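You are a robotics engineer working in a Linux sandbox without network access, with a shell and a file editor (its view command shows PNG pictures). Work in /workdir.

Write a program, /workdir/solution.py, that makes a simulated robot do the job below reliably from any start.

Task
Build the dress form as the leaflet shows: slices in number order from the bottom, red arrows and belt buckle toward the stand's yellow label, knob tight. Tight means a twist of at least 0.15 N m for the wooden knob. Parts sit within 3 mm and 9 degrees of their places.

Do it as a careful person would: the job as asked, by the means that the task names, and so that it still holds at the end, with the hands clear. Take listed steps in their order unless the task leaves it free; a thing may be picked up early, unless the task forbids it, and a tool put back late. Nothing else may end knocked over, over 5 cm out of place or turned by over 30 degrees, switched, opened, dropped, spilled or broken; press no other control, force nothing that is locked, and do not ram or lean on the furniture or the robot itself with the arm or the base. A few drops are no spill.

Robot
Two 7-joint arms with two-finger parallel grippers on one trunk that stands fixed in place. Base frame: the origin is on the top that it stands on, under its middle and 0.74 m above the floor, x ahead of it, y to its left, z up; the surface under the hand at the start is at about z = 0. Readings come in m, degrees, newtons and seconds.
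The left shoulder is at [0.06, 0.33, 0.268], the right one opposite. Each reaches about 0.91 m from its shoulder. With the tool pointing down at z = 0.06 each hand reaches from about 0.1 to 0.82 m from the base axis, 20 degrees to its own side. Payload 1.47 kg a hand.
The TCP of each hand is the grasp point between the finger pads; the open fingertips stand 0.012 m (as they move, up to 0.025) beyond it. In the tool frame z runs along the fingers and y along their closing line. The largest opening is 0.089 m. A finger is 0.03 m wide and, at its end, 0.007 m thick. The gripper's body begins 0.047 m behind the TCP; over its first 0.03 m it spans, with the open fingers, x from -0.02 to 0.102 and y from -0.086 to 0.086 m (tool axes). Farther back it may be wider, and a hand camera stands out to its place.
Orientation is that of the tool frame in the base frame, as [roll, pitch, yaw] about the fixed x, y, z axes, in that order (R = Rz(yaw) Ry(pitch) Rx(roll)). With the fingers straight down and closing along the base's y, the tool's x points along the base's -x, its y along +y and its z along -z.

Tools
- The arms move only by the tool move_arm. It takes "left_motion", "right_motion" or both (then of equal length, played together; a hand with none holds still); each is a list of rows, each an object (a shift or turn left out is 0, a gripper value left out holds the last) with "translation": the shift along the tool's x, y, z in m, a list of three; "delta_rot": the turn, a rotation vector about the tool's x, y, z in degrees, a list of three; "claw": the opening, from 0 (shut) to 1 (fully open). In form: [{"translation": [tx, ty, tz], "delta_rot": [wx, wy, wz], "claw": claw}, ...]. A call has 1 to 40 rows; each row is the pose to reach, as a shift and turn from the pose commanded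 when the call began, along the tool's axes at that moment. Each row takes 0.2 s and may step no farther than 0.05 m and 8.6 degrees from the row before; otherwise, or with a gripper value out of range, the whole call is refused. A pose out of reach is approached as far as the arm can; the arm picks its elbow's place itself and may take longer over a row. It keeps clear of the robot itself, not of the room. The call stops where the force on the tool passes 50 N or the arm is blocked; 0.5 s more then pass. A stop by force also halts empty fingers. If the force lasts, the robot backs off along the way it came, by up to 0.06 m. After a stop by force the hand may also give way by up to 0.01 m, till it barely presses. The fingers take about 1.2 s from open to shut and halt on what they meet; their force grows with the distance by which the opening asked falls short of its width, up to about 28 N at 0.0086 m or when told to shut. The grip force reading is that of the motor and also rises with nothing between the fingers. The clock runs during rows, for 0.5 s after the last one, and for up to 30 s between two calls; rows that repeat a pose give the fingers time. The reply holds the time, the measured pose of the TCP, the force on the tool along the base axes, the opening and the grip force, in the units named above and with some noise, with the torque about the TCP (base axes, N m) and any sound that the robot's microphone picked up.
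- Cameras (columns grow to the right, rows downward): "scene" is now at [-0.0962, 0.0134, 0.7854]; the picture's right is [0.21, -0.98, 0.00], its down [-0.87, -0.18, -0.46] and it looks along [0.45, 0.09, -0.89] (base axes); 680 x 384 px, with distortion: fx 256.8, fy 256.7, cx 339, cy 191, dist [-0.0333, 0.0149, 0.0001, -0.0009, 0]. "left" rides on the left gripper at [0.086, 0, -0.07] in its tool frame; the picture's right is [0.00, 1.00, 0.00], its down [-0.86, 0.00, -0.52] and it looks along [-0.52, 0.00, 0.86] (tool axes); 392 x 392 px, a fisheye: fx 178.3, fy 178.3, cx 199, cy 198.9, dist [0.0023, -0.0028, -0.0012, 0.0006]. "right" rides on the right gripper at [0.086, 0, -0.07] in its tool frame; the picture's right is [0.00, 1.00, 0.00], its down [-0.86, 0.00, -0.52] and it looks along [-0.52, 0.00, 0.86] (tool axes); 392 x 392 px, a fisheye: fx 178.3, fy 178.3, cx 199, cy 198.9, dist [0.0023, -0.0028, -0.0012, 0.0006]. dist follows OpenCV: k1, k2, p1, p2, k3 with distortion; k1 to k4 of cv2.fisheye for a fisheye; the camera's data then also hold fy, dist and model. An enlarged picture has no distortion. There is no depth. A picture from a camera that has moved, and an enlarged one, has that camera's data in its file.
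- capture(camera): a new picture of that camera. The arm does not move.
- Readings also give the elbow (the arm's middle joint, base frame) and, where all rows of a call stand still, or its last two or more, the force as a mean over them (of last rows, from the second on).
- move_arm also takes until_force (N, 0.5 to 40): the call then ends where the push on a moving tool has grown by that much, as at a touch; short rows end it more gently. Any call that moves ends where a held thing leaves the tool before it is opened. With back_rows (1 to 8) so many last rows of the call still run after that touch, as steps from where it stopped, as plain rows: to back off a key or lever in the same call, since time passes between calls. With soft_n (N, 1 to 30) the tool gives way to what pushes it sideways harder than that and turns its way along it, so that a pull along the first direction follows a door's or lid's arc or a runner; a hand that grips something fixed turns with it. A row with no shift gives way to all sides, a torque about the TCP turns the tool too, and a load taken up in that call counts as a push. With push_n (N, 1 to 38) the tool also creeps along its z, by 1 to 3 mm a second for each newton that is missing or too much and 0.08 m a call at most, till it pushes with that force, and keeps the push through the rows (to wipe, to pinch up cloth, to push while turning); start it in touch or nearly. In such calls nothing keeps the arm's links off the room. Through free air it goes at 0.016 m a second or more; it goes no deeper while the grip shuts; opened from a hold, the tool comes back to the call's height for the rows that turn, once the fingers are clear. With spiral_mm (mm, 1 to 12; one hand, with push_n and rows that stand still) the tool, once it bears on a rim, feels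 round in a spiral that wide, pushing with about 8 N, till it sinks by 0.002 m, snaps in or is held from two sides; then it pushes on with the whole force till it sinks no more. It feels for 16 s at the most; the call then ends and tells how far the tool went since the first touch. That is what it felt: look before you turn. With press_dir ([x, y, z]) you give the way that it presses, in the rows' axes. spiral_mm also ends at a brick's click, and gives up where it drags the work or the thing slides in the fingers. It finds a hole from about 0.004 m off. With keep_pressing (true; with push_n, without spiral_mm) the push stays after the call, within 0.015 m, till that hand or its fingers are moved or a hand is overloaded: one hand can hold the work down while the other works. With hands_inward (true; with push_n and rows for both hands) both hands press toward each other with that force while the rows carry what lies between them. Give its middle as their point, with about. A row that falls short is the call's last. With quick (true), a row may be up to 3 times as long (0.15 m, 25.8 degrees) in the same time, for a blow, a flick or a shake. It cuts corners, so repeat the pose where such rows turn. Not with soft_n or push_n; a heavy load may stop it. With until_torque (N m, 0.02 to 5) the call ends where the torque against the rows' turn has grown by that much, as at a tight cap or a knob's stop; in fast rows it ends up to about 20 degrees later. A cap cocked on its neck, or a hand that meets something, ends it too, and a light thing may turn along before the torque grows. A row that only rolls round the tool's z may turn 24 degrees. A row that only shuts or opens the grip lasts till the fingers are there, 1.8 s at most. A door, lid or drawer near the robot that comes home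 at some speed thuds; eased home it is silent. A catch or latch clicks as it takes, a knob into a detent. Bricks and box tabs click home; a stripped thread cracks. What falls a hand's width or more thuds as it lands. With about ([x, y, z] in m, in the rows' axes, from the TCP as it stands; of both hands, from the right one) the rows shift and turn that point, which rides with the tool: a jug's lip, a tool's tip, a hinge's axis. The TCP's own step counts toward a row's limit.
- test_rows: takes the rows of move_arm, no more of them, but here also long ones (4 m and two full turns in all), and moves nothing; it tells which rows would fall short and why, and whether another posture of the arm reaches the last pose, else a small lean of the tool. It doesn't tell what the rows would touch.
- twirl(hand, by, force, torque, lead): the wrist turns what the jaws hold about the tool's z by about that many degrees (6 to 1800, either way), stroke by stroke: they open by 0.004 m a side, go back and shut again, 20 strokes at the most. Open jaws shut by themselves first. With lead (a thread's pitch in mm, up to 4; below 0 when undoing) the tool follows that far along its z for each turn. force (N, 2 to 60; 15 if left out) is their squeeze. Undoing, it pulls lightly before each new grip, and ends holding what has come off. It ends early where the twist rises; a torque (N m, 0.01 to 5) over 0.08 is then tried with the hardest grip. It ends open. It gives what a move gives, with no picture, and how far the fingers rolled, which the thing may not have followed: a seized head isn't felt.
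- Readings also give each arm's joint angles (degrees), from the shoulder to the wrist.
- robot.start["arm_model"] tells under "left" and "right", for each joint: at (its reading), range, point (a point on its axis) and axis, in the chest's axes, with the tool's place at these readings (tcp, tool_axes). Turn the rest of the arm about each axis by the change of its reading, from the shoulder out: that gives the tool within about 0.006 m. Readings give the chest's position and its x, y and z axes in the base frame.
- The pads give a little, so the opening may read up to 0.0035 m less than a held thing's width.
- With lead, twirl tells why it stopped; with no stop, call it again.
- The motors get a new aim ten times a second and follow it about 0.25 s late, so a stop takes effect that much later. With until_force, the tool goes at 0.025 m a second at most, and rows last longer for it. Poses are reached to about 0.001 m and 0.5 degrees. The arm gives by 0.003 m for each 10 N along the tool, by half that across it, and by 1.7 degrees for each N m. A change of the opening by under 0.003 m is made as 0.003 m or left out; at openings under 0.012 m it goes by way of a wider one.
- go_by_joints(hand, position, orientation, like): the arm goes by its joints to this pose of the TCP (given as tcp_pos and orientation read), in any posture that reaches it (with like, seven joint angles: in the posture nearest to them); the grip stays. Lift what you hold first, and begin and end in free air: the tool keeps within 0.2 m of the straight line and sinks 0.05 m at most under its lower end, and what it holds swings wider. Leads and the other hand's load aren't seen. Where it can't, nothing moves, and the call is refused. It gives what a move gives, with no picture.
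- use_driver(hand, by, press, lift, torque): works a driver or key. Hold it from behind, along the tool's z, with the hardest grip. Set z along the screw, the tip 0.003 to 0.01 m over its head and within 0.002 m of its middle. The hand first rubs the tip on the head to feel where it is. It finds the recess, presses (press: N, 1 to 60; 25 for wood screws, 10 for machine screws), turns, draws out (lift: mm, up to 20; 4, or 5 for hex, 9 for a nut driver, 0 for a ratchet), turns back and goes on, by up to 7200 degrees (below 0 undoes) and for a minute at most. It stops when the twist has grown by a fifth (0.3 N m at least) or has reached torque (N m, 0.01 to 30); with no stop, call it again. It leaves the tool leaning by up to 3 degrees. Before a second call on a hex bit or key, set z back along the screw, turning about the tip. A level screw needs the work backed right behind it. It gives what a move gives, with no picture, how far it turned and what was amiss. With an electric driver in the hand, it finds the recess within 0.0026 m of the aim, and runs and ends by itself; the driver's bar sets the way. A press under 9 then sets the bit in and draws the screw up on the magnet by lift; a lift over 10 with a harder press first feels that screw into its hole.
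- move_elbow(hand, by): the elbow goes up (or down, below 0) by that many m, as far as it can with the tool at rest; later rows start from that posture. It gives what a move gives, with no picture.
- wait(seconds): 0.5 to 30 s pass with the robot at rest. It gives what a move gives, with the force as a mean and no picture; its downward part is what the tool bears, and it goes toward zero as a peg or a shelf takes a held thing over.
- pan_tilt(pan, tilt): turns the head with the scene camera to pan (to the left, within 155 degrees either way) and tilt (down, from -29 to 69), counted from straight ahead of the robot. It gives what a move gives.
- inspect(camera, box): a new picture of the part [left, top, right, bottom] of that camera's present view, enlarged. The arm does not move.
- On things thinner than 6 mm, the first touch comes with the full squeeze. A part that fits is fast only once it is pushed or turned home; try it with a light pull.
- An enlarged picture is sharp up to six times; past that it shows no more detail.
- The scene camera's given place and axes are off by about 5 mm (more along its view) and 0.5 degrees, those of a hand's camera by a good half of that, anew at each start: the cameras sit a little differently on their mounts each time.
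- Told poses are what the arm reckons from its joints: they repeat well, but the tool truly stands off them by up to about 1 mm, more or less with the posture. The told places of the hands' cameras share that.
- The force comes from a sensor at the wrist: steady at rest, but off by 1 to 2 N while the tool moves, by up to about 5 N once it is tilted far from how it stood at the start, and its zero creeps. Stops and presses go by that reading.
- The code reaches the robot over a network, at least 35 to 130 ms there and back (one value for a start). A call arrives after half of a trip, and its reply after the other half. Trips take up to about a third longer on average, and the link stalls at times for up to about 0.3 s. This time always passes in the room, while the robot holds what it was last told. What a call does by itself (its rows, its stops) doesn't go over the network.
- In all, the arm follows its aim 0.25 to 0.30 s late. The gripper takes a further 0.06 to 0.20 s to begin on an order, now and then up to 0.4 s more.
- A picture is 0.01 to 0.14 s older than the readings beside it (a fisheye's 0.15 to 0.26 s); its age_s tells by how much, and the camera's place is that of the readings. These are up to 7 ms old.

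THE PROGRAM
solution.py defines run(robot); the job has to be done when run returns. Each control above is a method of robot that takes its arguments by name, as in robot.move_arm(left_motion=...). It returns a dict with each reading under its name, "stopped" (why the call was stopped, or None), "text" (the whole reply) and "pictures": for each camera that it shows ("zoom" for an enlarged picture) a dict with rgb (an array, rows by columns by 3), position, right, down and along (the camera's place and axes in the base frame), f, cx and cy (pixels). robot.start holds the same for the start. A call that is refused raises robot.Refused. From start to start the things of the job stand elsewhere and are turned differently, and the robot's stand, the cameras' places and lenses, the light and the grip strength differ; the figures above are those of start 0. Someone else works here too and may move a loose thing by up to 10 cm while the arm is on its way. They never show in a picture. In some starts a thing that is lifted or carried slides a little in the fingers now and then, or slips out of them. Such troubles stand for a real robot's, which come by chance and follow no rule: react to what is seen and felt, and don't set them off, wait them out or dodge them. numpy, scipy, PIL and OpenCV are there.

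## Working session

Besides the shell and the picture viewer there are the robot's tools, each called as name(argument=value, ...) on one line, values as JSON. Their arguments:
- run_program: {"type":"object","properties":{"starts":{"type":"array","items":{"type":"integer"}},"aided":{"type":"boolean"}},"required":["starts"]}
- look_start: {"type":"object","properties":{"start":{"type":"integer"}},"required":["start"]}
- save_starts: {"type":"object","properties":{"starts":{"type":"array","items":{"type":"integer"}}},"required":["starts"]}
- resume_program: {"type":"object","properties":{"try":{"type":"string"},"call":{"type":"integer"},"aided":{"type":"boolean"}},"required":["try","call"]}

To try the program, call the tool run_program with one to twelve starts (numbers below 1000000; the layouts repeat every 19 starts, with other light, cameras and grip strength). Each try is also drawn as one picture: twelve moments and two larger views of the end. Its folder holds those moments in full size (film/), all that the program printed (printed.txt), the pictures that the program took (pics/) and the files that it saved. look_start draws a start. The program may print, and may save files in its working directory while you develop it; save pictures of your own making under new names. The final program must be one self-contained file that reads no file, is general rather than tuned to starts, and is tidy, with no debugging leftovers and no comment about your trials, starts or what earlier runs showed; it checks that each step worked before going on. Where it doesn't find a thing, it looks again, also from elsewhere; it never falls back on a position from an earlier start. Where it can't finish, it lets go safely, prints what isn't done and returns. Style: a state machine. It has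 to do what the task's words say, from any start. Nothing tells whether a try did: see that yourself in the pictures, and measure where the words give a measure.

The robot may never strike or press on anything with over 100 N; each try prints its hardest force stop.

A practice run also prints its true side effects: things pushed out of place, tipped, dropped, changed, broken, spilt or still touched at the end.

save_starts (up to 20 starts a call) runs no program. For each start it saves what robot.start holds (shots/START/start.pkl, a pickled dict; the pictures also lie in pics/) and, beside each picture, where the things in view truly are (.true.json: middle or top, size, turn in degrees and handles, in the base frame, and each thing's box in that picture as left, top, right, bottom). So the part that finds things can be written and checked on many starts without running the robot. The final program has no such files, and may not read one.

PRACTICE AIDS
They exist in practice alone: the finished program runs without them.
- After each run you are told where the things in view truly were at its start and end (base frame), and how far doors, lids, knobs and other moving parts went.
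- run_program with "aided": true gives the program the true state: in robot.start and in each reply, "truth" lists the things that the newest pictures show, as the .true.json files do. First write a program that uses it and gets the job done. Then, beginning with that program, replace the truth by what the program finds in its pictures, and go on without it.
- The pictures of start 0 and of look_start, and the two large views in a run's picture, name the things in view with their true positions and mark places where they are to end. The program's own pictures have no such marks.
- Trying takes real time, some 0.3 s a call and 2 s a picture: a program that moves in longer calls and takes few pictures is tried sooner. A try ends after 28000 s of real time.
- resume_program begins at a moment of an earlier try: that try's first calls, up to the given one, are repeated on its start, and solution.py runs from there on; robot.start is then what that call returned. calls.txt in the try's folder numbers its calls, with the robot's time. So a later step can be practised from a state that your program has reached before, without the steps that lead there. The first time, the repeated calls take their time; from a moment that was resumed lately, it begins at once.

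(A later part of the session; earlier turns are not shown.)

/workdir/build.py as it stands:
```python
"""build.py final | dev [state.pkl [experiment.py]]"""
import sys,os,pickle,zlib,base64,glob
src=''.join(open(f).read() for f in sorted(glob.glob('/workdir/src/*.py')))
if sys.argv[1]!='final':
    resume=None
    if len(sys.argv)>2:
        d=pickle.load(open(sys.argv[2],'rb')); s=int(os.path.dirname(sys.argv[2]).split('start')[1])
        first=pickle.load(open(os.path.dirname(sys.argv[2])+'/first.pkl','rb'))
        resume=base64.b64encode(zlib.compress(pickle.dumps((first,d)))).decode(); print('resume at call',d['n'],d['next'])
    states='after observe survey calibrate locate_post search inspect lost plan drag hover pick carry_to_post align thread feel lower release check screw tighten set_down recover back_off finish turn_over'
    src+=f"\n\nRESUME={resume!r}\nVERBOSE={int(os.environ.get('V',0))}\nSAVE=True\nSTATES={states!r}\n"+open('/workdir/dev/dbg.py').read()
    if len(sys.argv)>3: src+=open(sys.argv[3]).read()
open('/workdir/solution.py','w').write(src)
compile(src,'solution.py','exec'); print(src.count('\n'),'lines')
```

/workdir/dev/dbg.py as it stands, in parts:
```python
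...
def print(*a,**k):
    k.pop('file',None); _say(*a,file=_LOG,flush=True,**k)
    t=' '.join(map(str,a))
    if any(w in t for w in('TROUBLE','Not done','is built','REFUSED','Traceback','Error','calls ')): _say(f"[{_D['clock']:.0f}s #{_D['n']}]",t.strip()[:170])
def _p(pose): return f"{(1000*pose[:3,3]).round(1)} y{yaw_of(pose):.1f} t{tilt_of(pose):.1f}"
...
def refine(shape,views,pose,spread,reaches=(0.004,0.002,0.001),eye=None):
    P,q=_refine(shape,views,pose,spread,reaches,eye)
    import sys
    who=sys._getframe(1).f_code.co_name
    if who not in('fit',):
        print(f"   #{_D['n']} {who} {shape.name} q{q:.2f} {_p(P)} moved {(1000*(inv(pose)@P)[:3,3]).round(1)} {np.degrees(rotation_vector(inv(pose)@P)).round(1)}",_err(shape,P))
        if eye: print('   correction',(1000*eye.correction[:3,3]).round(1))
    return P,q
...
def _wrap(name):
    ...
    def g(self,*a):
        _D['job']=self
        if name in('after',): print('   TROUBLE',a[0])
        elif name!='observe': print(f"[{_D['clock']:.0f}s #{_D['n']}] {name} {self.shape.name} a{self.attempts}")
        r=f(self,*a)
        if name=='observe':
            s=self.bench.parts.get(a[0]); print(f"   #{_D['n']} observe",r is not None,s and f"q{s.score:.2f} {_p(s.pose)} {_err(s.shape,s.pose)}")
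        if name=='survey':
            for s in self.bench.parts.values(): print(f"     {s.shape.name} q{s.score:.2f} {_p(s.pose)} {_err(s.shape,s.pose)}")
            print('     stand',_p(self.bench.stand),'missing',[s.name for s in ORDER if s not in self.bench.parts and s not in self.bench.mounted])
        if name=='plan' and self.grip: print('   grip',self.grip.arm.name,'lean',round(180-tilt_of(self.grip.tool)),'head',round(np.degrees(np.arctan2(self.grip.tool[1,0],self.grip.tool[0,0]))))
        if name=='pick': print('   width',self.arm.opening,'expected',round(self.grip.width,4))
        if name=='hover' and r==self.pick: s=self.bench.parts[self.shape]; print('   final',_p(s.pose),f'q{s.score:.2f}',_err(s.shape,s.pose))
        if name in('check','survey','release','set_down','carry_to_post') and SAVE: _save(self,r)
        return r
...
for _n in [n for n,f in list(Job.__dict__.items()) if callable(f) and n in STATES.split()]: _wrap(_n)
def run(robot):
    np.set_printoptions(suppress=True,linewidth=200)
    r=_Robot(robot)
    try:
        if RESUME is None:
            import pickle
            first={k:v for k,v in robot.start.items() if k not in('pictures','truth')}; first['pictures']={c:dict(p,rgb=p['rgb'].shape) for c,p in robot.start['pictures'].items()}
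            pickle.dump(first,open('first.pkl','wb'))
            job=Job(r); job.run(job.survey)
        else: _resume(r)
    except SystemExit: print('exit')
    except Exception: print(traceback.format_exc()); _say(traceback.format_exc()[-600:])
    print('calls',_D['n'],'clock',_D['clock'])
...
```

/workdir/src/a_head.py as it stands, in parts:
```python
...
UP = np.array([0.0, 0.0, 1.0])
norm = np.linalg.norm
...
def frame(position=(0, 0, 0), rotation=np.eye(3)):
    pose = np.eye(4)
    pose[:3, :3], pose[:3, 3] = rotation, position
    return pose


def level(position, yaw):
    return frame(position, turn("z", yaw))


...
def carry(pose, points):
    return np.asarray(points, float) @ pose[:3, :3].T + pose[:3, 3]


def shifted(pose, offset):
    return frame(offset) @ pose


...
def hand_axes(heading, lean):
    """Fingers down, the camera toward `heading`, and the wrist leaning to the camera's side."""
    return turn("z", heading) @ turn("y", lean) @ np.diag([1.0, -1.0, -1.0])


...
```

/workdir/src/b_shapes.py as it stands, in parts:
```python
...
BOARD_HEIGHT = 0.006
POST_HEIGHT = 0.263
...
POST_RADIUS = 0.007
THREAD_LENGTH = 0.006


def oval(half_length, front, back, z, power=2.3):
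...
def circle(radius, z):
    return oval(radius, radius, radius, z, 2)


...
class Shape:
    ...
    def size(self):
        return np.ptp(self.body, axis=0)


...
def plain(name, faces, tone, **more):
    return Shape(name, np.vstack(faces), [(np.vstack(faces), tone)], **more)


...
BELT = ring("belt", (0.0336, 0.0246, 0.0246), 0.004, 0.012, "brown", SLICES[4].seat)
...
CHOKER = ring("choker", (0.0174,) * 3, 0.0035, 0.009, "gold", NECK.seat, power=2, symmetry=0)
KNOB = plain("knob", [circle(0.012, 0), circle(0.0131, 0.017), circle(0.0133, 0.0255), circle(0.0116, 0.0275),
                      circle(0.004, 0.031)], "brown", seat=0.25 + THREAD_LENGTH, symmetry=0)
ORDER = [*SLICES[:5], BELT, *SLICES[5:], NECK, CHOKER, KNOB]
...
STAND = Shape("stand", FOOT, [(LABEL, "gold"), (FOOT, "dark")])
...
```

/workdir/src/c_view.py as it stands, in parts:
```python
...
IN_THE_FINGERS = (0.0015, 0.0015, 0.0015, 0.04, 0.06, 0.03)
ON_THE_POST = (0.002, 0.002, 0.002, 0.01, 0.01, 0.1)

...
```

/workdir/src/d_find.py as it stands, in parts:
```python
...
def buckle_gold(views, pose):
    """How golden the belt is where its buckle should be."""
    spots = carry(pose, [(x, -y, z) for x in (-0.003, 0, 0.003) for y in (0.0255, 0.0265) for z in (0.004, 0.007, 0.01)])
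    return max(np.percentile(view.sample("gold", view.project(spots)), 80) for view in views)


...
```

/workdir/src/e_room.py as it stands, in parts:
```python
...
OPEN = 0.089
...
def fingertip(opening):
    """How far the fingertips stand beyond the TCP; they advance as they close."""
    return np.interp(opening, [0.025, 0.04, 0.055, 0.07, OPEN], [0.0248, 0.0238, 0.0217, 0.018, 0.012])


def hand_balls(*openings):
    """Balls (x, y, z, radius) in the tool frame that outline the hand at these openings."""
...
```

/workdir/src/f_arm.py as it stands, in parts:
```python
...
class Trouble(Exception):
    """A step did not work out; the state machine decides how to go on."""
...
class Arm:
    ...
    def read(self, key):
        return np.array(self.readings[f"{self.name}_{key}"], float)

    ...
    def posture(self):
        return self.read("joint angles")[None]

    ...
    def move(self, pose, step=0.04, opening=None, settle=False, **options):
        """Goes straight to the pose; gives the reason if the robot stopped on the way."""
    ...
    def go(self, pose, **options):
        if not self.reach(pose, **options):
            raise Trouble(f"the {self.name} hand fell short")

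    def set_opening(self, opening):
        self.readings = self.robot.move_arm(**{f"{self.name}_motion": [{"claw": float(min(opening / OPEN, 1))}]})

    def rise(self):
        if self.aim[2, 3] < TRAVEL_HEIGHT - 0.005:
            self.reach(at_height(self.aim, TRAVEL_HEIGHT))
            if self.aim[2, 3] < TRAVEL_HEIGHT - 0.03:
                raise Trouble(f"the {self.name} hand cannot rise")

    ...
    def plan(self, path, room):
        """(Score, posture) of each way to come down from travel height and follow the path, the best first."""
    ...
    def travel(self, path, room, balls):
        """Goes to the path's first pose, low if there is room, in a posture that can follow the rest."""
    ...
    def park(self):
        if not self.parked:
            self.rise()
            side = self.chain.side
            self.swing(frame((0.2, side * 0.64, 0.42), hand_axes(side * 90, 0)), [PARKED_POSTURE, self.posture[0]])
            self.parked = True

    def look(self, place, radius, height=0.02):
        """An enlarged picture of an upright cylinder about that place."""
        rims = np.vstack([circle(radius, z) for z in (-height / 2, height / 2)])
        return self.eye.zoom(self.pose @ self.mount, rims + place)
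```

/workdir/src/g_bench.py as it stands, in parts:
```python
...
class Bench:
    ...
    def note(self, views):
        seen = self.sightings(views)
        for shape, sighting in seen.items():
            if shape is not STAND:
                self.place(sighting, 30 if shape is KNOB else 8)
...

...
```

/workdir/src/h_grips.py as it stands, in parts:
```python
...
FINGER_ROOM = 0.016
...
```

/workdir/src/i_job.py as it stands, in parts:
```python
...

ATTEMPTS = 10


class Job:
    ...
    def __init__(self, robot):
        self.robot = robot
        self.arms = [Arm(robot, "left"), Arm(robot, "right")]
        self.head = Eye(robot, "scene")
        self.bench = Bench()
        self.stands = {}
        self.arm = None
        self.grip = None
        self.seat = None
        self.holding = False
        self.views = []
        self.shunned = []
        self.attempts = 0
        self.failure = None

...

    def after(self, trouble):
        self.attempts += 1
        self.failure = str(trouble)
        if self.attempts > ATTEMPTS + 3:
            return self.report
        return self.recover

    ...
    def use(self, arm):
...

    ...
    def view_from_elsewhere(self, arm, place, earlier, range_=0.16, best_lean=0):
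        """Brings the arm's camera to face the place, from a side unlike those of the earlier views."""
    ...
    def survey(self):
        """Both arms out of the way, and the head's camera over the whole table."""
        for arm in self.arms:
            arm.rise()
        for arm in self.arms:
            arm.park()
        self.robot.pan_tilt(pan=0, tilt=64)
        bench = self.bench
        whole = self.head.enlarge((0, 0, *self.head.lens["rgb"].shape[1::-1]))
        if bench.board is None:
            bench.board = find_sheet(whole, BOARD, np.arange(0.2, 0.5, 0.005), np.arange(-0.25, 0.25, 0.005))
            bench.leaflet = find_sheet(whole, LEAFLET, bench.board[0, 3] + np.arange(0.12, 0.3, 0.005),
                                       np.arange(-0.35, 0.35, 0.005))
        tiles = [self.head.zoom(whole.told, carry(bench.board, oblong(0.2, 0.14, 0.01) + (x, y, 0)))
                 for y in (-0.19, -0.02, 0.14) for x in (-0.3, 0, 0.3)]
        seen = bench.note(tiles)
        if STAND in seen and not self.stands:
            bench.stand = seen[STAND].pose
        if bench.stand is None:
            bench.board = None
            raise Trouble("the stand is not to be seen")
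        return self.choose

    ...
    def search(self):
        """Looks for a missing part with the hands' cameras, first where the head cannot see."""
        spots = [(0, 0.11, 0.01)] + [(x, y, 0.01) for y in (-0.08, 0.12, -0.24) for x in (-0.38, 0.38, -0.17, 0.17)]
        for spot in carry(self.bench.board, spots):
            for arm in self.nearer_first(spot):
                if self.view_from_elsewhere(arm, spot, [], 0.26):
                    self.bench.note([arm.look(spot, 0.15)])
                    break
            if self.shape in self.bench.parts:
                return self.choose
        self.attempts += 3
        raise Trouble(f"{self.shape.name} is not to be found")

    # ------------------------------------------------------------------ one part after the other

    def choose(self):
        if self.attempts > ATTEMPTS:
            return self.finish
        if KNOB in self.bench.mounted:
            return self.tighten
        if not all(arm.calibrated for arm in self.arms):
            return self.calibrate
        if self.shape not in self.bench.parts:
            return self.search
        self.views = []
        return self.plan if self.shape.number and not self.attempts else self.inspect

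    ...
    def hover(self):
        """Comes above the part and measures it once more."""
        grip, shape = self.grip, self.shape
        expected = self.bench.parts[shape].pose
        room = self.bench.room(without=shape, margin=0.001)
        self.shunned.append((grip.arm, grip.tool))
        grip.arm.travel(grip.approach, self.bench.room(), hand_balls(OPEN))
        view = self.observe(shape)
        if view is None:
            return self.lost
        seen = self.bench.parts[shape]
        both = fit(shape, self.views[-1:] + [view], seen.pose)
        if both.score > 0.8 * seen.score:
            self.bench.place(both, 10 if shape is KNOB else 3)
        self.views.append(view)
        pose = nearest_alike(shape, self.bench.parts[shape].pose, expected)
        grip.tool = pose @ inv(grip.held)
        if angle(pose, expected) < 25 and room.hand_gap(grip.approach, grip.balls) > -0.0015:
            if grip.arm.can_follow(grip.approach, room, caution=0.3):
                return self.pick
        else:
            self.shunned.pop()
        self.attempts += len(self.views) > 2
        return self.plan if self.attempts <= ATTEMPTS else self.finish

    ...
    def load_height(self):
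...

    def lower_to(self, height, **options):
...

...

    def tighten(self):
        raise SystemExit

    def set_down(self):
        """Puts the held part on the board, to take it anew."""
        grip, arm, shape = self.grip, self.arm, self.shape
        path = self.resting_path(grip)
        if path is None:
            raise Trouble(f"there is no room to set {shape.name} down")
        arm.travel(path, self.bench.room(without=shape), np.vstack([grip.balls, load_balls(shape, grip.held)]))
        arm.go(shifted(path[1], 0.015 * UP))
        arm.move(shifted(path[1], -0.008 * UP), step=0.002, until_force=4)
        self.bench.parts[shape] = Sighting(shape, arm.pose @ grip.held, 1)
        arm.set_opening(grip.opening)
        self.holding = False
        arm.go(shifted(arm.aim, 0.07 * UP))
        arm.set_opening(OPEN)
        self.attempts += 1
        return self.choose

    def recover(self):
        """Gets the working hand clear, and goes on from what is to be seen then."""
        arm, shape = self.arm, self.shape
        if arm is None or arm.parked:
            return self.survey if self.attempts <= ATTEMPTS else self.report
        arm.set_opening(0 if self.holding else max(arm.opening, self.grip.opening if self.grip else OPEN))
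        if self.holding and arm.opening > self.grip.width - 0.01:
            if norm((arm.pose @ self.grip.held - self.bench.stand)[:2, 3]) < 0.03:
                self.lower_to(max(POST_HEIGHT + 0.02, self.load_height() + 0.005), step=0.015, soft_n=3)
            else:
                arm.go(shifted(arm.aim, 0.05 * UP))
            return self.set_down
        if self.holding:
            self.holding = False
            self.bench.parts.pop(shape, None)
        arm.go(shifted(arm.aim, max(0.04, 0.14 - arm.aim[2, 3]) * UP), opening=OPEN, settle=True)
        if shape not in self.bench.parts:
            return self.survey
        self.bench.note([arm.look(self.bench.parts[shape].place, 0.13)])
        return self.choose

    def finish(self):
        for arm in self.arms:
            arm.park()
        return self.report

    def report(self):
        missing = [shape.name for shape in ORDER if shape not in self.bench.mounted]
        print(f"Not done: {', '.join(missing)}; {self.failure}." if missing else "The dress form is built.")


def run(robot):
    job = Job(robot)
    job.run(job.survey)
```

```bash
cd /workdir; cat > dev/ed.py <<'E'
def sub(f,a,b):
    f='/workdir/'+f; s=open(f).read(); assert s.count(a)==1,(f,a,s.count(a)); open(f,'w').write(s.replace(a,b))
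def between(f,a,b,new):
    f='/workdir/'+f; s=open(f).read(); assert s.count(a)==1,(f,a,s.count(a)); i=s.index(a); j=s.index(b,i) if b else len(s); open(f,'w').write(s[:i]+new+s[j:])
H,B,C,F,R,A,N,G,J=['src/'+n+'.py' for n in 'a_head b_shapes c_view d_find e_room f_arm g_bench h_grips i_job'.split()]
D='dev/dbg.py'
E
python - <<'E'
import sys; sys.path.insert(0,'dev')
from ed import *
between(B,'KNOB = plain(','ORDER =','''KNOB = plain("knob", [circle(0.0118, 0), circle(0.0128, 0.017), circle(0.0134, 0.026), circle(0.012, 0.0285),
                      circle(0.0076, 0.031)], "brown", seat=0.25 + THREAD_LENGTH, symmetry=0)
''')
sub(B,"THREAD_LENGTH = 0.006\n","THREAD_LENGTH = 0.006\nTHREAD_PITCH_MM = 1.0\n")
sub(C,"ON_THE_POST = (","ON_THE_THREAD = (0.001, 0.001, 0.004, 0.01, 0.01, 0.01)\nON_THE_POST = (")
sub(J,"ATTEMPTS = 10\n","ATTEMPTS = 10\nTIGHTENING_TORQUE = 0.22\n")
sub(J,"        self.holding = False\n        self.views = []\n","        self.holding = False\n        self.tight = False\n        self.views = []\n")
between(J,'    def tighten','    def set_down','''    def tighten(self):
        """Takes the knob, which rests on the thread, from straight above and screws it down."""
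        arm, room = self.arm, self.bench.room()
        if arm not in self.stands:
            return self.locate_post
        height = KNOB.seat + 0.009 + fingertip(KNOB.size[0])
        tools = [self.stands[arm] @ frame(height * UP, hand_axes(heading, 0)) for heading in range(0, 360, 30)]
        ways = [(score - 0.001 * abs(posture[6]), tool) for tool in tools for score, posture in arm.plan([tool], room)]
        if not ways:
            self.use(next(other for other in self.arms if other is not arm))
            raise Trouble(f"the {arm.name} hand cannot get above the knob")
        tool = max(ways, key=lambda way: way[0])[1]
        arm.travel([shifted(tool, 0.045 * UP), tool], room, hand_balls(OPEN))
        arm.go(tool, opening=KNOB.size[0] + FINGER_ROOM, step=0.008)
        for _ in range(3):
            if stopped := arm.twirl(1440, TIGHTENING_TORQUE, THREAD_PITCH_MM):
                break
        self.tight = "torque asked for" in (stopped or "")
        self.failure = f"the knob did not come tight ({stopped or 'it turns on'})"
        arm.set_opening(KNOB.size[0] + FINGER_ROOM)
        arm.go(shifted(arm.aim, 0.045 * UP), step=0.015)
        arm.set_opening(OPEN)
        return self.check_knob

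    def check_knob(self):
        """Looks from the side whether the knob has come all the way down."""
        arm, views = self.arm, []
        home = shifted(self.stands[arm], (KNOB.seat - THREAD_LENGTH) * UP)
        while len(views) < 3 and self.view_from_elsewhere(arm, carry(home, KNOB.middle), views, best_lean=25):
            views.append(arm.look(carry(home, KNOB.middle), 0.025, 0.05))
            pose, score = refine(KNOB, views[-1:], shifted(home, 0.002 * UP), ON_THE_THREAD, (0.005, 0.003, 0.001))
            if score > 0.45:
                break
        else:
            self.tight = False
            self.bench.mounted.remove(KNOB)
            return self.check
        self.tight &= pose[2, 3] < home[2, 3] + 0.003
        self.attempts += 3 * (not self.tight)
        return self.choose

''')
sub(J,"        if self.attempts > ATTEMPTS:\n            return self.finish\n","        if self.tight or self.attempts > ATTEMPTS:\n            return self.finish\n")
sub(A,"    def rise(self):",'''    def twirl(self, degrees, torque, lead):
        """Screws what lies between the fingers; gives the reason if the robot stopped early."""
        self.readings = self.robot.twirl(hand=self.name, by=degrees, torque=torque, lead=lead)
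        self.aim = self.pose
        return self.readings["stopped"]

    def rise(self):''')
between(J,'    def recover','def run(robot)','''    def recover(self):
        """Gets the working hand clear, and goes on from what is to be seen then."""
        arm, shape = self.arm, self.shape
        if arm is None or arm.parked:
            return self.survey
        at_post = norm((arm.pose - self.bench.stand)[:2, 3]) < 0.045
        if self.holding:
            arm.set_opening(0)
            if arm.opening > self.grip.width - 0.01:
                self.lower_to(max(at_post * (POST_HEIGHT + 0.02), self.load_height() + 0.04), step=0.015, soft_n=3)
                return self.set_down
            self.holding = False
            self.bench.parts.pop(shape, None)
        arm.set_opening(max(arm.opening, self.grip.opening if self.grip else OPEN))
        arm.move(shifted(arm.aim, max(0.04, 0.14 - arm.aim[2, 3]) * UP), step=0.02)
        arm.move(arm.aim, opening=OPEN, settle=True)
        if shape in self.bench.mounted:
            return self.choose
        if shape in self.bench.parts:
            self.bench.note([arm.look(self.bench.parts[shape].place, 0.13)])
            return self.choose
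        return self.survey

    def finish(self):
        """Lays down what is still held, and takes both hands clear."""
        if self.holding:
            with suppress(Trouble, self.robot.Refused):
                self.lower_to(-BOARD_HEIGHT, step=0.005, until_force=4)
                self.arm.set_opening(self.grip.opening)
        for arm in self.arms:
            with suppress(Trouble, self.robot.Refused):
                arm.park()
        missing = [shape.name for shape in ORDER if shape not in self.bench.mounted]
        if self.tight:
            print("The dress form is built and its knob is tight.")
        else:
            print(f"Not done: {', '.join(missing + ['tightening the knob'])}; {self.failure}.")


''')
between(J,'    def after','    # ---','''    def after(self, trouble):
        self.attempts += 1
        self.failure = str(trouble)
        return self.finish if self.attempts > ATTEMPTS + 1 else self.recover

''')
sub(J,"        return self.plan if self.attempts <= ATTEMPTS else self.finish","        return self.plan if self.attempts <= ATTEMPTS else self.choose")
sub(J,'''        if STAND in seen and not self.stands:''','''        if STAND in seen and not self.stands:''')
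sub(J,'''        self.attempts += 3
        raise Trouble(f"{self.shape.name} is not to be found")''','''        self.attempts += 3
        self.failure = f"{self.shape.name} is not to be found"
        if self.arm not in self.stands:
            return self.locate_post
        return self.check''')
sub(D,"if name=='pick':","if name=='hover' and self.shape is BELT and BELT in self.bench.parts: P=self.bench.parts[BELT].pose; print('   buckle',[(round(buckle_gold([v],P),2),round(buckle_gold([v],P@level((0,0,0),180)),2)) for v in self.views])\n        if name=='pick':")
sub('build.py','check screw tighten','check check_knob tighten')
sub(D,"'is built'","'is built'")
E
python build.py dev
```

```text
1651 lines
```

run_program(starts=[1,13], aided=true)

```text
start 1: the program ran to its end; ended at 1068 s after 583 calls; force stops 0; side effects: none; picture: runs/018_start1/film.png
truly, at the start (base frame, m): dress form stand middle [0.336, -0.03, 0.138], turned -90.0 degrees; hem slice middle [0.446, -0.022, 0.015], turned 87.0 degrees; thigh slice middle [0.443, 0.095, 0.015], turned -104.0 degrees; hip slice middle [0.349, -0.26, 0.015], turned -85.0 degrees; high hip slice middle [0.21, 0.134, 0.015], turned -36.0 degrees; waist slice middle [0.202, -0.24, 0.014], turned -70.0 degrees; rib slice middle [0.218, 0.027, 0.015], turned -48.0 degrees; low bust slice middle [0.437, -0.259, 0.015], turned -104.0 degrees; high bust slice middle [0.307, 0.255, 0.015], turned -29.0 degrees; chest slice middle [0.439, -0.155, 0.015], turned -72.0 degrees; shoulder slice middle [0.346, 0.095, 0.015], turned -97.0 degrees; miniature belt middle [0.44, 0.2, 0.012], turned -98.0 degrees; neck block middle [0.414, 0.307, 0.016], turned 60.0 degrees; miniature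 choker middle [0.347, -0.394, 0.008], turned 113.0 degrees; wooden knob middle [0.167, -0.145, 0.016], turned 84.0 degrees; dress form leaflet middle [0.6, -0.043, 0.133], turned -90.0 degrees
truly, at the end (base frame, m): dress form stand middle [0.337, -0.029, 0.138], turned -90.0 degrees; hem slice middle [0.339, -0.029, 0.065], turned -91.0 degrees; thigh slice middle [0.34, -0.029, 0.083], turned -90.0 degrees; hip slice middle [0.34, -0.03, 0.101], turned -91.0 degrees; high hip slice middle [0.339, -0.029, 0.119], turned -91.0 degrees; waist slice middle [0.337, -0.029, 0.137], turned -90.0 degrees; rib slice middle [0.336, -0.029, 0.155], turned -90.0 degrees; low bust slice middle [0.333, -0.03, 0.173], turned -90.0 degrees; high bust slice middle [0.333, -0.029, 0.191], turned -90.0 degrees; chest slice middle [0.335, -0.029, 0.209], turned -91.0 degrees; shoulder slice middle [0.337, -0.03, 0.227], turned -91.0 degrees; miniature belt middle [0.336, -0.029, 0.134], turned -91.0 degrees; neck block middle [0.337, -0.029, 0.246], turned 90.0 degrees; miniature choker middle [0.336, -0.029, 0.24], turned 113.0 degrees; wooden knob middle [0.337, -0.029, 0.271], turned 81.0 degrees; yellow wide plug middle [0.211, -0.655, 0.006], turned -90.0 degrees
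[20s #19] TROUBLE slice 10 is not where it was
[287s #181] TROUBLE slice 4 does not go on
[380s #229] TROUBLE the left hand fell short
[639s #401] TROUBLE slice 8 does not go on
[1068s #583] The dress form is built and its knob is tight.
[1068s #583] calls 583 clock 1068.5

start 13: the program ran to its end; ended at 508 s after 334 calls; force stops 0; side effects: none; picture: runs/018_start13/film.png
truly, at the start (base frame, m): dress form stand middle [0.286, 0.07, 0.138], turned -90.0 degrees; hem slice middle [0.298, -0.055, 0.015], turned -81.0 degrees; thigh slice middle [0.393, 0.195, 0.015], turned -104.0 degrees; hip slice middle [0.299, -0.16, 0.015], turned -85.0 degrees; high hip slice middle [0.166, 0.038, 0.015], turned 169.0 degrees; waist slice middle [0.179, -0.082, 0.015], turned 99.0 degrees; rib slice middle [0.219, 0.187, 0.015], turned -180.0 degrees; low bust slice middle [0.387, -0.159, 0.015], turned -104.0 degrees; high bust slice middle [0.39, 0.427, 0.014], turned -161.0 degrees; chest slice middle [0.389, -0.055, 0.015], turned -72.0 degrees; shoulder slice middle [0.296, 0.195, 0.015], turned -97.0 degrees; miniature belt middle [0.445, 0.337, 0.011], turned 4.0 degrees; neck block middle [0.272, 0.41, 0.016], turned 169.0 degrees; miniature choker middle [0.411, -0.243, 0.011], turned -138.0 degrees; wooden knob middle [0.31, -0.298, 0.014], turned -4.0 degrees; dress form leaflet middle [0.566, 0.039, 0.133], turned -90.0 degrees
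truly, at the end (base frame, m): dress form stand middle [0.286, 0.07, 0.138], turned -90.0 degrees; hem slice middle [0.288, 0.07, 0.065], turned -92.0 degrees; thigh slice middle [0.288, 0.07, 0.083], turned -90.0 degrees; hip slice middle [0.289, 0.07, 0.101], turned -90.0 degrees; high hip slice middle [0.288, 0.07, 0.119], turned -92.0 degrees; waist slice middle [0.286, 0.07, 0.137], turned -89.0 degrees; rib slice middle [0.285, 0.07, 0.155], turned -89.0 degrees; low bust slice middle [0.282, 0.07, 0.173], turned -88.0 degrees; high bust slice middle [0.39, 0.427, 0.014], turned -162.0 degrees; chest slice middle [0.389, -0.056, 0.015], turned -72.0 degrees; shoulder slice middle [0.296, 0.195, 0.015], turned -97.0 degrees; miniature belt middle [0.284, 0.071, 0.134], turned -90.0 degrees; neck block middle [0.272, 0.41, 0.016], turned 169.0 degrees; miniature choker middle [0.411, -0.243, 0.011], turned -138.0 degrees; wooden knob middle [0.31, -0.298, 0.014], turned -4.0 degrees; wiring chart middle [0.4, -0.81, 0.172], turned -90.0 degrees
[278s #165] TROUBLE the right hand cannot rise
[282s #170] TROUBLE the right hand cannot rise
[286s #175] TROUBLE the right hand cannot rise
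[290s #180] TROUBLE the right hand cannot rise
[294s #185] TROUBLE the right hand cannot rise
[298s #190] TROUBLE the right hand cannot rise
[448s #280] TROUBLE the hand met something on its way to slice 7
[477s #299] TROUBLE the right hand fell short
[480s #303] REFUSED go_by_joints it found no way there; nothing moved
[480s #303] TROUBLE the right arm found no way
[482s #306] REFUSED go_by_joints it found no way there; nothing moved
[482s #306] TROUBLE the right arm found no way
[484s #309] REFUSED go_by_joints it found no way there; nothing moved
[484s #309] TROUBLE the right arm found no way
[486s #312] REFUSED go_by_joints it found no way there; nothing moved
[486s #312] TROUBLE the right arm found no way
[488s #315] REFUSED go_by_joints it found no way there; nothing moved
[488s #315] TROUBLE the right arm found no way
[490s #318] REFUSED go_by_joints it found no way there; nothing moved
[490s #318] TROUBLE the right arm found no way
[492s #321] REFUSED go_by_joints it found no way there; nothing moved
[492s #321] TROUBLE the right arm found no way
[494s #324] REFUSED go_by_joints it found no way there; nothing moved
[494s #324] TROUBLE the right arm found no way
[495s #327] REFUSED go_by_joints it found no way there; nothing moved
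[495s #327] TROUBLE the right arm found no way
[497s #330] REFUSED go_by_joints it found no way there; nothing moved
[497s #330] TROUBLE the right arm found no way
[508s #334] Not done: slice 7, slice 8, slice 9, slice 10, neck, choker, knob, tightening the knob; the right arm found no way.
[508s #334] calls 334 clock 507.8
```

```bash
cd /workdir; f=runs/018_start1/log.txt; sed -n 1,45p $f | cut -c1-150; echo ...; grep -n "" $f | sed -n '/#16[0-9]/,/#23[0-9] /p' | cut -c1-175 | head -90
```

```text
[0s #0] survey slice 1 a0
   #6 find_sheet board q0.32 [366.4 -30.2   0. ] y-90.2 t0.0 moved [0.2 1.4 0. ] [-0.   0.  -0.2] 
   #6 find_sheet leaflet q0.79 [510.7 -44.8  -0. ] y-90.4 t0.0 moved [-5.2  4.3 -0. ] [ 0.   0.  -0.4] 
     slice 3 q0.80 [ 346.8 -261.3    5.5] y-86.7 t0.0 ERR [ 0.8 -1.1 -0.5] y-2 t0
     knob q1.00 [ 168.2 -145.1    1.6] y-0.9 t0.0 ERR [ 1.2 -0.1  1.1] y0 t0
     belt q0.83 [444.3 203.7   5.5] y-96.2 t0.0 ERR [ 4.3  3.7 -0.5] y2 t0
     slice 4 q0.85 [209.8 135.8   5.4] y-37.5 t0.0 ERR [ 1.   3.4 -0.6] y-2 t0
     slice 10 q0.86 [347.7  97.9   5.5] y-95.7 t0.0 ERR [ 1.7  2.9 -0.5] y1 t0
     choker q0.91 [ 344.9 -393.5    5.9] y-5.0 t10.6 ERR [-2.2 -0.3  2.3] y-0 t11
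     neck q0.95 [417.9 312.1   5.5] y59.9 t0.0 ERR [ 3.9  5.1 -0.5] y-0 t0
     slice 8 q0.92 [311.6 263.    5.5] y-30.6 t0.0 ERR [ 2.6  4.6 -0.5] y-2 t0
     slice 2 q0.92 [443.6  97.4   5.6] y-101.9 t0.0 ERR [ 3.   1.9 -0.4] y2 t0
     slice 5 q0.92 [ 202.2 -241.     7.1] y-70.0 t14.1 ERR [-1.9 -0.4  1.8] y0 t15
     slice 6 q0.93 [219.9  30.4   5. ] y-49.9 t0.0 ERR [ 1.1  2.8 -1. ] y-2 t0
     slice 9 q0.94 [ 443.6 -155.6    5.5] y-73.4 t0.0 ERR [ 2.7 -1.1 -0.5] y-1 t0
     slice 7 q0.95 [ 441.1 -261.     6.6] y-105.2 t0.0 ERR [ 0.3 -0.9  0.6] y-1 t0
     stand [335.8 -28.8   6. ] y-90.8 t0.0 missing ['slice 1']
[12s #15] calibrate slice 1 a0
   #19 observe False q0.86 [278.  147.1   9.9] y-101.4 t0.0 ERR [-3.  -0.9  3.9] y-0 t0
   TROUBLE slice 10 is not where it was
[20s #19] recover slice 1 a1
[24s #22] survey slice 1 a1
     slice 3 q0.80 [ 346.8 -261.2    5.5] y-86.8 t0.0 ERR [ 0.8 -1.1 -0.5] y-2 t0
     knob q0.78 [ 167.8 -144.5    2. ] y-0.3 t0.0 ERR [0.8 0.5 1.5] y0 t0
     belt q0.84 [444.2 203.7   5.5] y-95.9 t0.0 ERR [ 4.2  3.7 -0.5] y2 t0
     slice 4 q0.85 [209.9 135.8   5.4] y-37.8 t0.0 ERR [ 1.1  3.4 -0.6] y-2 t0
     choker q0.91 [ 344.9 -393.5    5.8] y0.2 t10.6 ERR [-2.1 -0.4  2.2] y-0 t11
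     neck q0.94 [417.9 312.1   5.5] y59.9 t0.0 ERR [ 3.9  5.1 -0.5] y-0 t0
     slice 8 q0.92 [311.6 263.    5.5] y-30.7 t0.0 ERR [ 2.6  4.6 -0.5] y-2 t0
     slice 2 q0.92 [443.6  97.4   5.6] y-101.8 t0.0 ERR [ 3.   1.9 -0.4] y2 t0
     slice 5 q0.91 [ 202.1 -241.1    6.9] y-69.7 t13.7 ERR [-1.9 -0.5  1.6] y0 t15
     slice 6 q0.93 [219.8  30.4   5.1] y-50.0 t0.0 ERR [ 1.   2.8 -0.9] y-2 t0
     slice 9 q0.94 [ 443.6 -155.6    5.5] y-73.5 t0.0 ERR [ 2.7 -1.1 -0.5] y-1 t0
     slice 7 q0.95 [ 441.3 -261.     6.4] y-105.3 t0.0 ERR [ 0.4 -0.9  0.4] y-1 t0
     slice 10 q0.86 [282.1 151.2   5.5] y-99.8 t0.0 ERR [ 1.1  3.2 -0.5] y1 t0
     stand [335.8 -28.8   6. ] y-90.9 t0.0 missing ['slice 1']
[30s #35] calibrate slice 1 a1
   #37 observe True q0.93 [439.3  95.1  11.2] y-103.8 t0.0 ERR [-1.3 -0.5  5.2] y0 t0
   #41 observe True q0.95 [437.4  93.9   9.2] y-104.1 t0.0 ERR [-3.2 -1.7  3.2] y-0 t0
   #43 observe True q0.93 [442.1  94.6  10.7] y-103.8 t0.0 ERR [ 1.5 -1.   4.7] y0 t0
   #45 observe True q0.94 [442.6  96.8  10.1] y-103.9 t0.0 ERR [2.1 1.2 4.1] y0 t0
   #45 calibrate slice 2 q0.99 [440.7  95.5   5.9] y-103.8 t0.0 moved [ 1.8 -1.6 -0.1] [ 0.  -0.   0.1] ERR [ 0.1 -0.1 -0.1] y0 t0
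   correction [ 1.1 -0.9  4.9]
[55s #45] locate_post slice 1 a1
   #51 locate_post stand q0.66 [335.7 -29.5   6. ] y-90.8 t0.0 moved [ 0.7 -0.  -0. ] [-0.   0.   0.1] ERR [-0.3  0.5 -0. ] y-1 t0
...
126:   #161 move_arm left {'until_force': 4} F[0.8, -0.7, -0.9] T[0.13, 0.08, 0.06] w0.0512 load [335.6 -29.1 252.3] y-91.0 t0.4 stopped in row 13 (left hand): the force on th
127:   #162 move_arm left {'soft_n': 2} F[0.0, 0.5, 2.1] T[0.16, 0.08, 0.05] w0.0512 load [335.7 -29.2 252.4] y-91.0 t0.3 
128:   #164 move_arm left {'until_force': 4} F[0.1, -0.5, 0.0] T[0.18, 0.07, 0.04] w0.0512 load [336.  -29.6 252.4] y-91.0 t0.4 stopped in row 4 (left hand): the force on the 
129:   #165 move_arm left {'soft_n': 2} F[-2.5, 0.8, 4.2] T[0.2, 0.11, 0.01] w0.0512 load [336.1 -29.6 252.4] y-91.1 t0.4 
130:   #167 move_arm left {'until_force': 4} F[-0.4, -0.3, -0.5] T[0.1, 0.13, 0.08] w0.0512 load [336.4 -29.8 252.7] y-91.0 t0.4 stopped in row 4 (left hand): the force on the
131:   #168 move_arm left {'soft_n': 2} F[-2.2, 0.1, 2.2] T[0.16, 0.19, 0.1] w0.0512 load [336.6 -29.8 252.7] y-91.1 t0.4 
132:   #170 move_arm left {'until_force': 4} F[0.1, -0.5, -0.1] T[0.13, 0.07, 0.05] w0.0512 load [336.1 -29.4 252.3] y-91.0 t0.4 stopped in row 4 (left hand): the force on the
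133:   #171 move_arm left {'soft_n': 2} F[-0.2, 0.3, 4.1] T[0.16, 0.1, 0.04] w0.0512 load [336.1 -29.4 252.3] y-91.1 t0.3 
134:   #173 move_arm left {'until_force': 4} F[0.0, -0.3, -0.3] T[0.13, 0.07, 0.04] w0.0512 load [336.5 -30.  252.9] y-91.0 t0.4 stopped in row 4 (left hand): the force on the
135:   #174 move_arm left {'soft_n': 2} F[-0.2, 0.4, 3.9] T[0.16, 0.09, 0.04] w0.0512 load [336.6 -30.  252.9] y-91.1 t0.3 
136:   #176 move_arm left {'until_force': 4} F[-0.8, -0.6, -0.6] T[0.13, 0.04, 0.03] w0.0512 load [336.6 -31.8 254.2] y-91.0 t0.4 stopped in row 4 (left hand): the force on th
137:   #177 move_arm left {'soft_n': 2} F[-2.8, 0.1, 3.4] T[0.24, 0.1, 0.06] w0.0512 load [336.8 -31.5 254.2] y-91.0 t0.4 
138:   #179 move_arm left {'until_force': 4} F[-2.5, -0.2, -0.3] T[0.13, 0.09, 0.07] w0.0512 load [336.9 -30.6 253.6] y-91.0 t0.4 stopped in row 4 (left hand): the force on th
139:   #180 move_arm left {'soft_n': 2} F[-3.0, 0.1, 3.9] T[0.19, 0.11, 0.08] w0.0512 load [336.9 -30.4 253.7] y-91.0 t0.3 
140:   TROUBLE slice 4 does not go on
141:[287s #181] recover slice 4 a1
142:   #183 move_arm left {'soft_n': 3} F[0.2, -0.9, -1.0] T[0.18, 0.02, 0.01] w0.0512 load [339.  -30.  296.8] y-91.0 t0.4 
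143:[289s #183] set_down slice 4 a1
144:   #188 move_arm left {'until_force': 4} F[0.0, -1.4, 1.4] T[0.22, 0.07, 0.12] w0.0512 load [ 315.6 -210.6    6.7] y149.1 t0.2 stopped in row 11 (left hand): the force on 
145:[305s #191] inspect slice 4 a2
146:   #196 observe True q0.79 [ 315.  -209.     6.8] y149.5 t0.0 ERR [1.  1.3 0.8] y1 t0
147:[317s #196] plan slice 4 a2
148:   grip right lean 35 head -30
149:[317s #196] hover slice 4 a2
150:   #198 observe True q0.79 [ 315.5 -209.6    6.7] y148.7 t0.0 ERR [1.4 0.7 0.7] y-0 t0
151:   final [ 315.2 -209.3    6.8] y149.4 t0.0 q0.80 ERR [1.2 1.  0.8] y0 t0
152:[320s #198] pick slice 4 a2
153:   #201 move_arm right {'until_force': 6} F[-0.2, -0.8, -0.1] T[0.11, -0.01, -0.07] w0.0676  
154:   width 0.05 expected 0.0516
155:[330s #204] carry_to_post slice 4 a2
156:   #208 measure_load slice 4 q0.65 [338.1 -28.7 288.9] y-91.0 t0.2 moved [-0.1  1.4  0.2] [-0.2  0.1 -0.1] ERR [1.1 0.3 0.9] y0 t0
157:[337s #208] thread slice 4 a2
158:   #210 move_arm right {'until_force': 4} F[0.3, -1.0, -0.6] T[0.11, 0.01, -0.01] w0.05 load [337.1 -29.  249.3] y-91.0 t0.2 
159:[342s #210] lower slice 4 a2
160:   #211 move_arm right {'soft_n': 2} F[-0.2, -0.1, -0.9] T[0.0, -0.04, 0.04] w0.05 load [336.6 -29.1 116.3] y-91.0 t0.4 
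161:   #212 move_arm right {'until_force': 5} F[-0.1, -1.4, 0.6] T[0.13, 0.0, 0.0] w0.05 load [337.  -28.8 111. ] y-91.0 t0.2 stopped in row 5 (right hand): the force on the t
162:[346s #212] release slice 4 a2
163:[350s #215] check slice 4 a2
164:   #216 find_on_post slice 4 q0.73 [336.9 -28.6 110.1] y-92.1 t0.0 moved [0.1 0.2 0.1] [ 0.   0.  -1.3] ERR [0.9 0.3 0.1] y-1 t0
165:[350s #216] plan slice 5 a0
166:   grip right lean 47 head 100
167:[350s #216] hover slice 5 a0
168:   #220 observe True q0.89 [ 204.4 -238.     7.2] y-70.0 t14.5 ERR [0.1 1.9 1.9] y1 t15
169:[358s #220] plan slice 5 a0
170:   grip left lean 44 head 98
171:[364s #222] locate_post slice 5 a0
172:   #226 locate_post slice 4 q0.78 [336.2 -28.7 110.6] y-91.3 t0.3 moved [ 0.1 -0.6  0.6] [ 0.2  0.2 -0.6] ERR [0.2 0.2 0.6] y-0 t0
173:[372s #226] plan slice 5 a0
174:   grip left lean 44 head 98
175:[372s #226] hover slice 5 a0
176:   TROUBLE the left hand fell short
177:[380s #229] recover slice 5 a1
178:[382s #233] inspect slice 5 a1
179:   #238 observe True q0.88 [ 205.1 -238.6    6.8] y-70.0 t14.9 ERR [0.8 1.4 1.5] y1 t15
```

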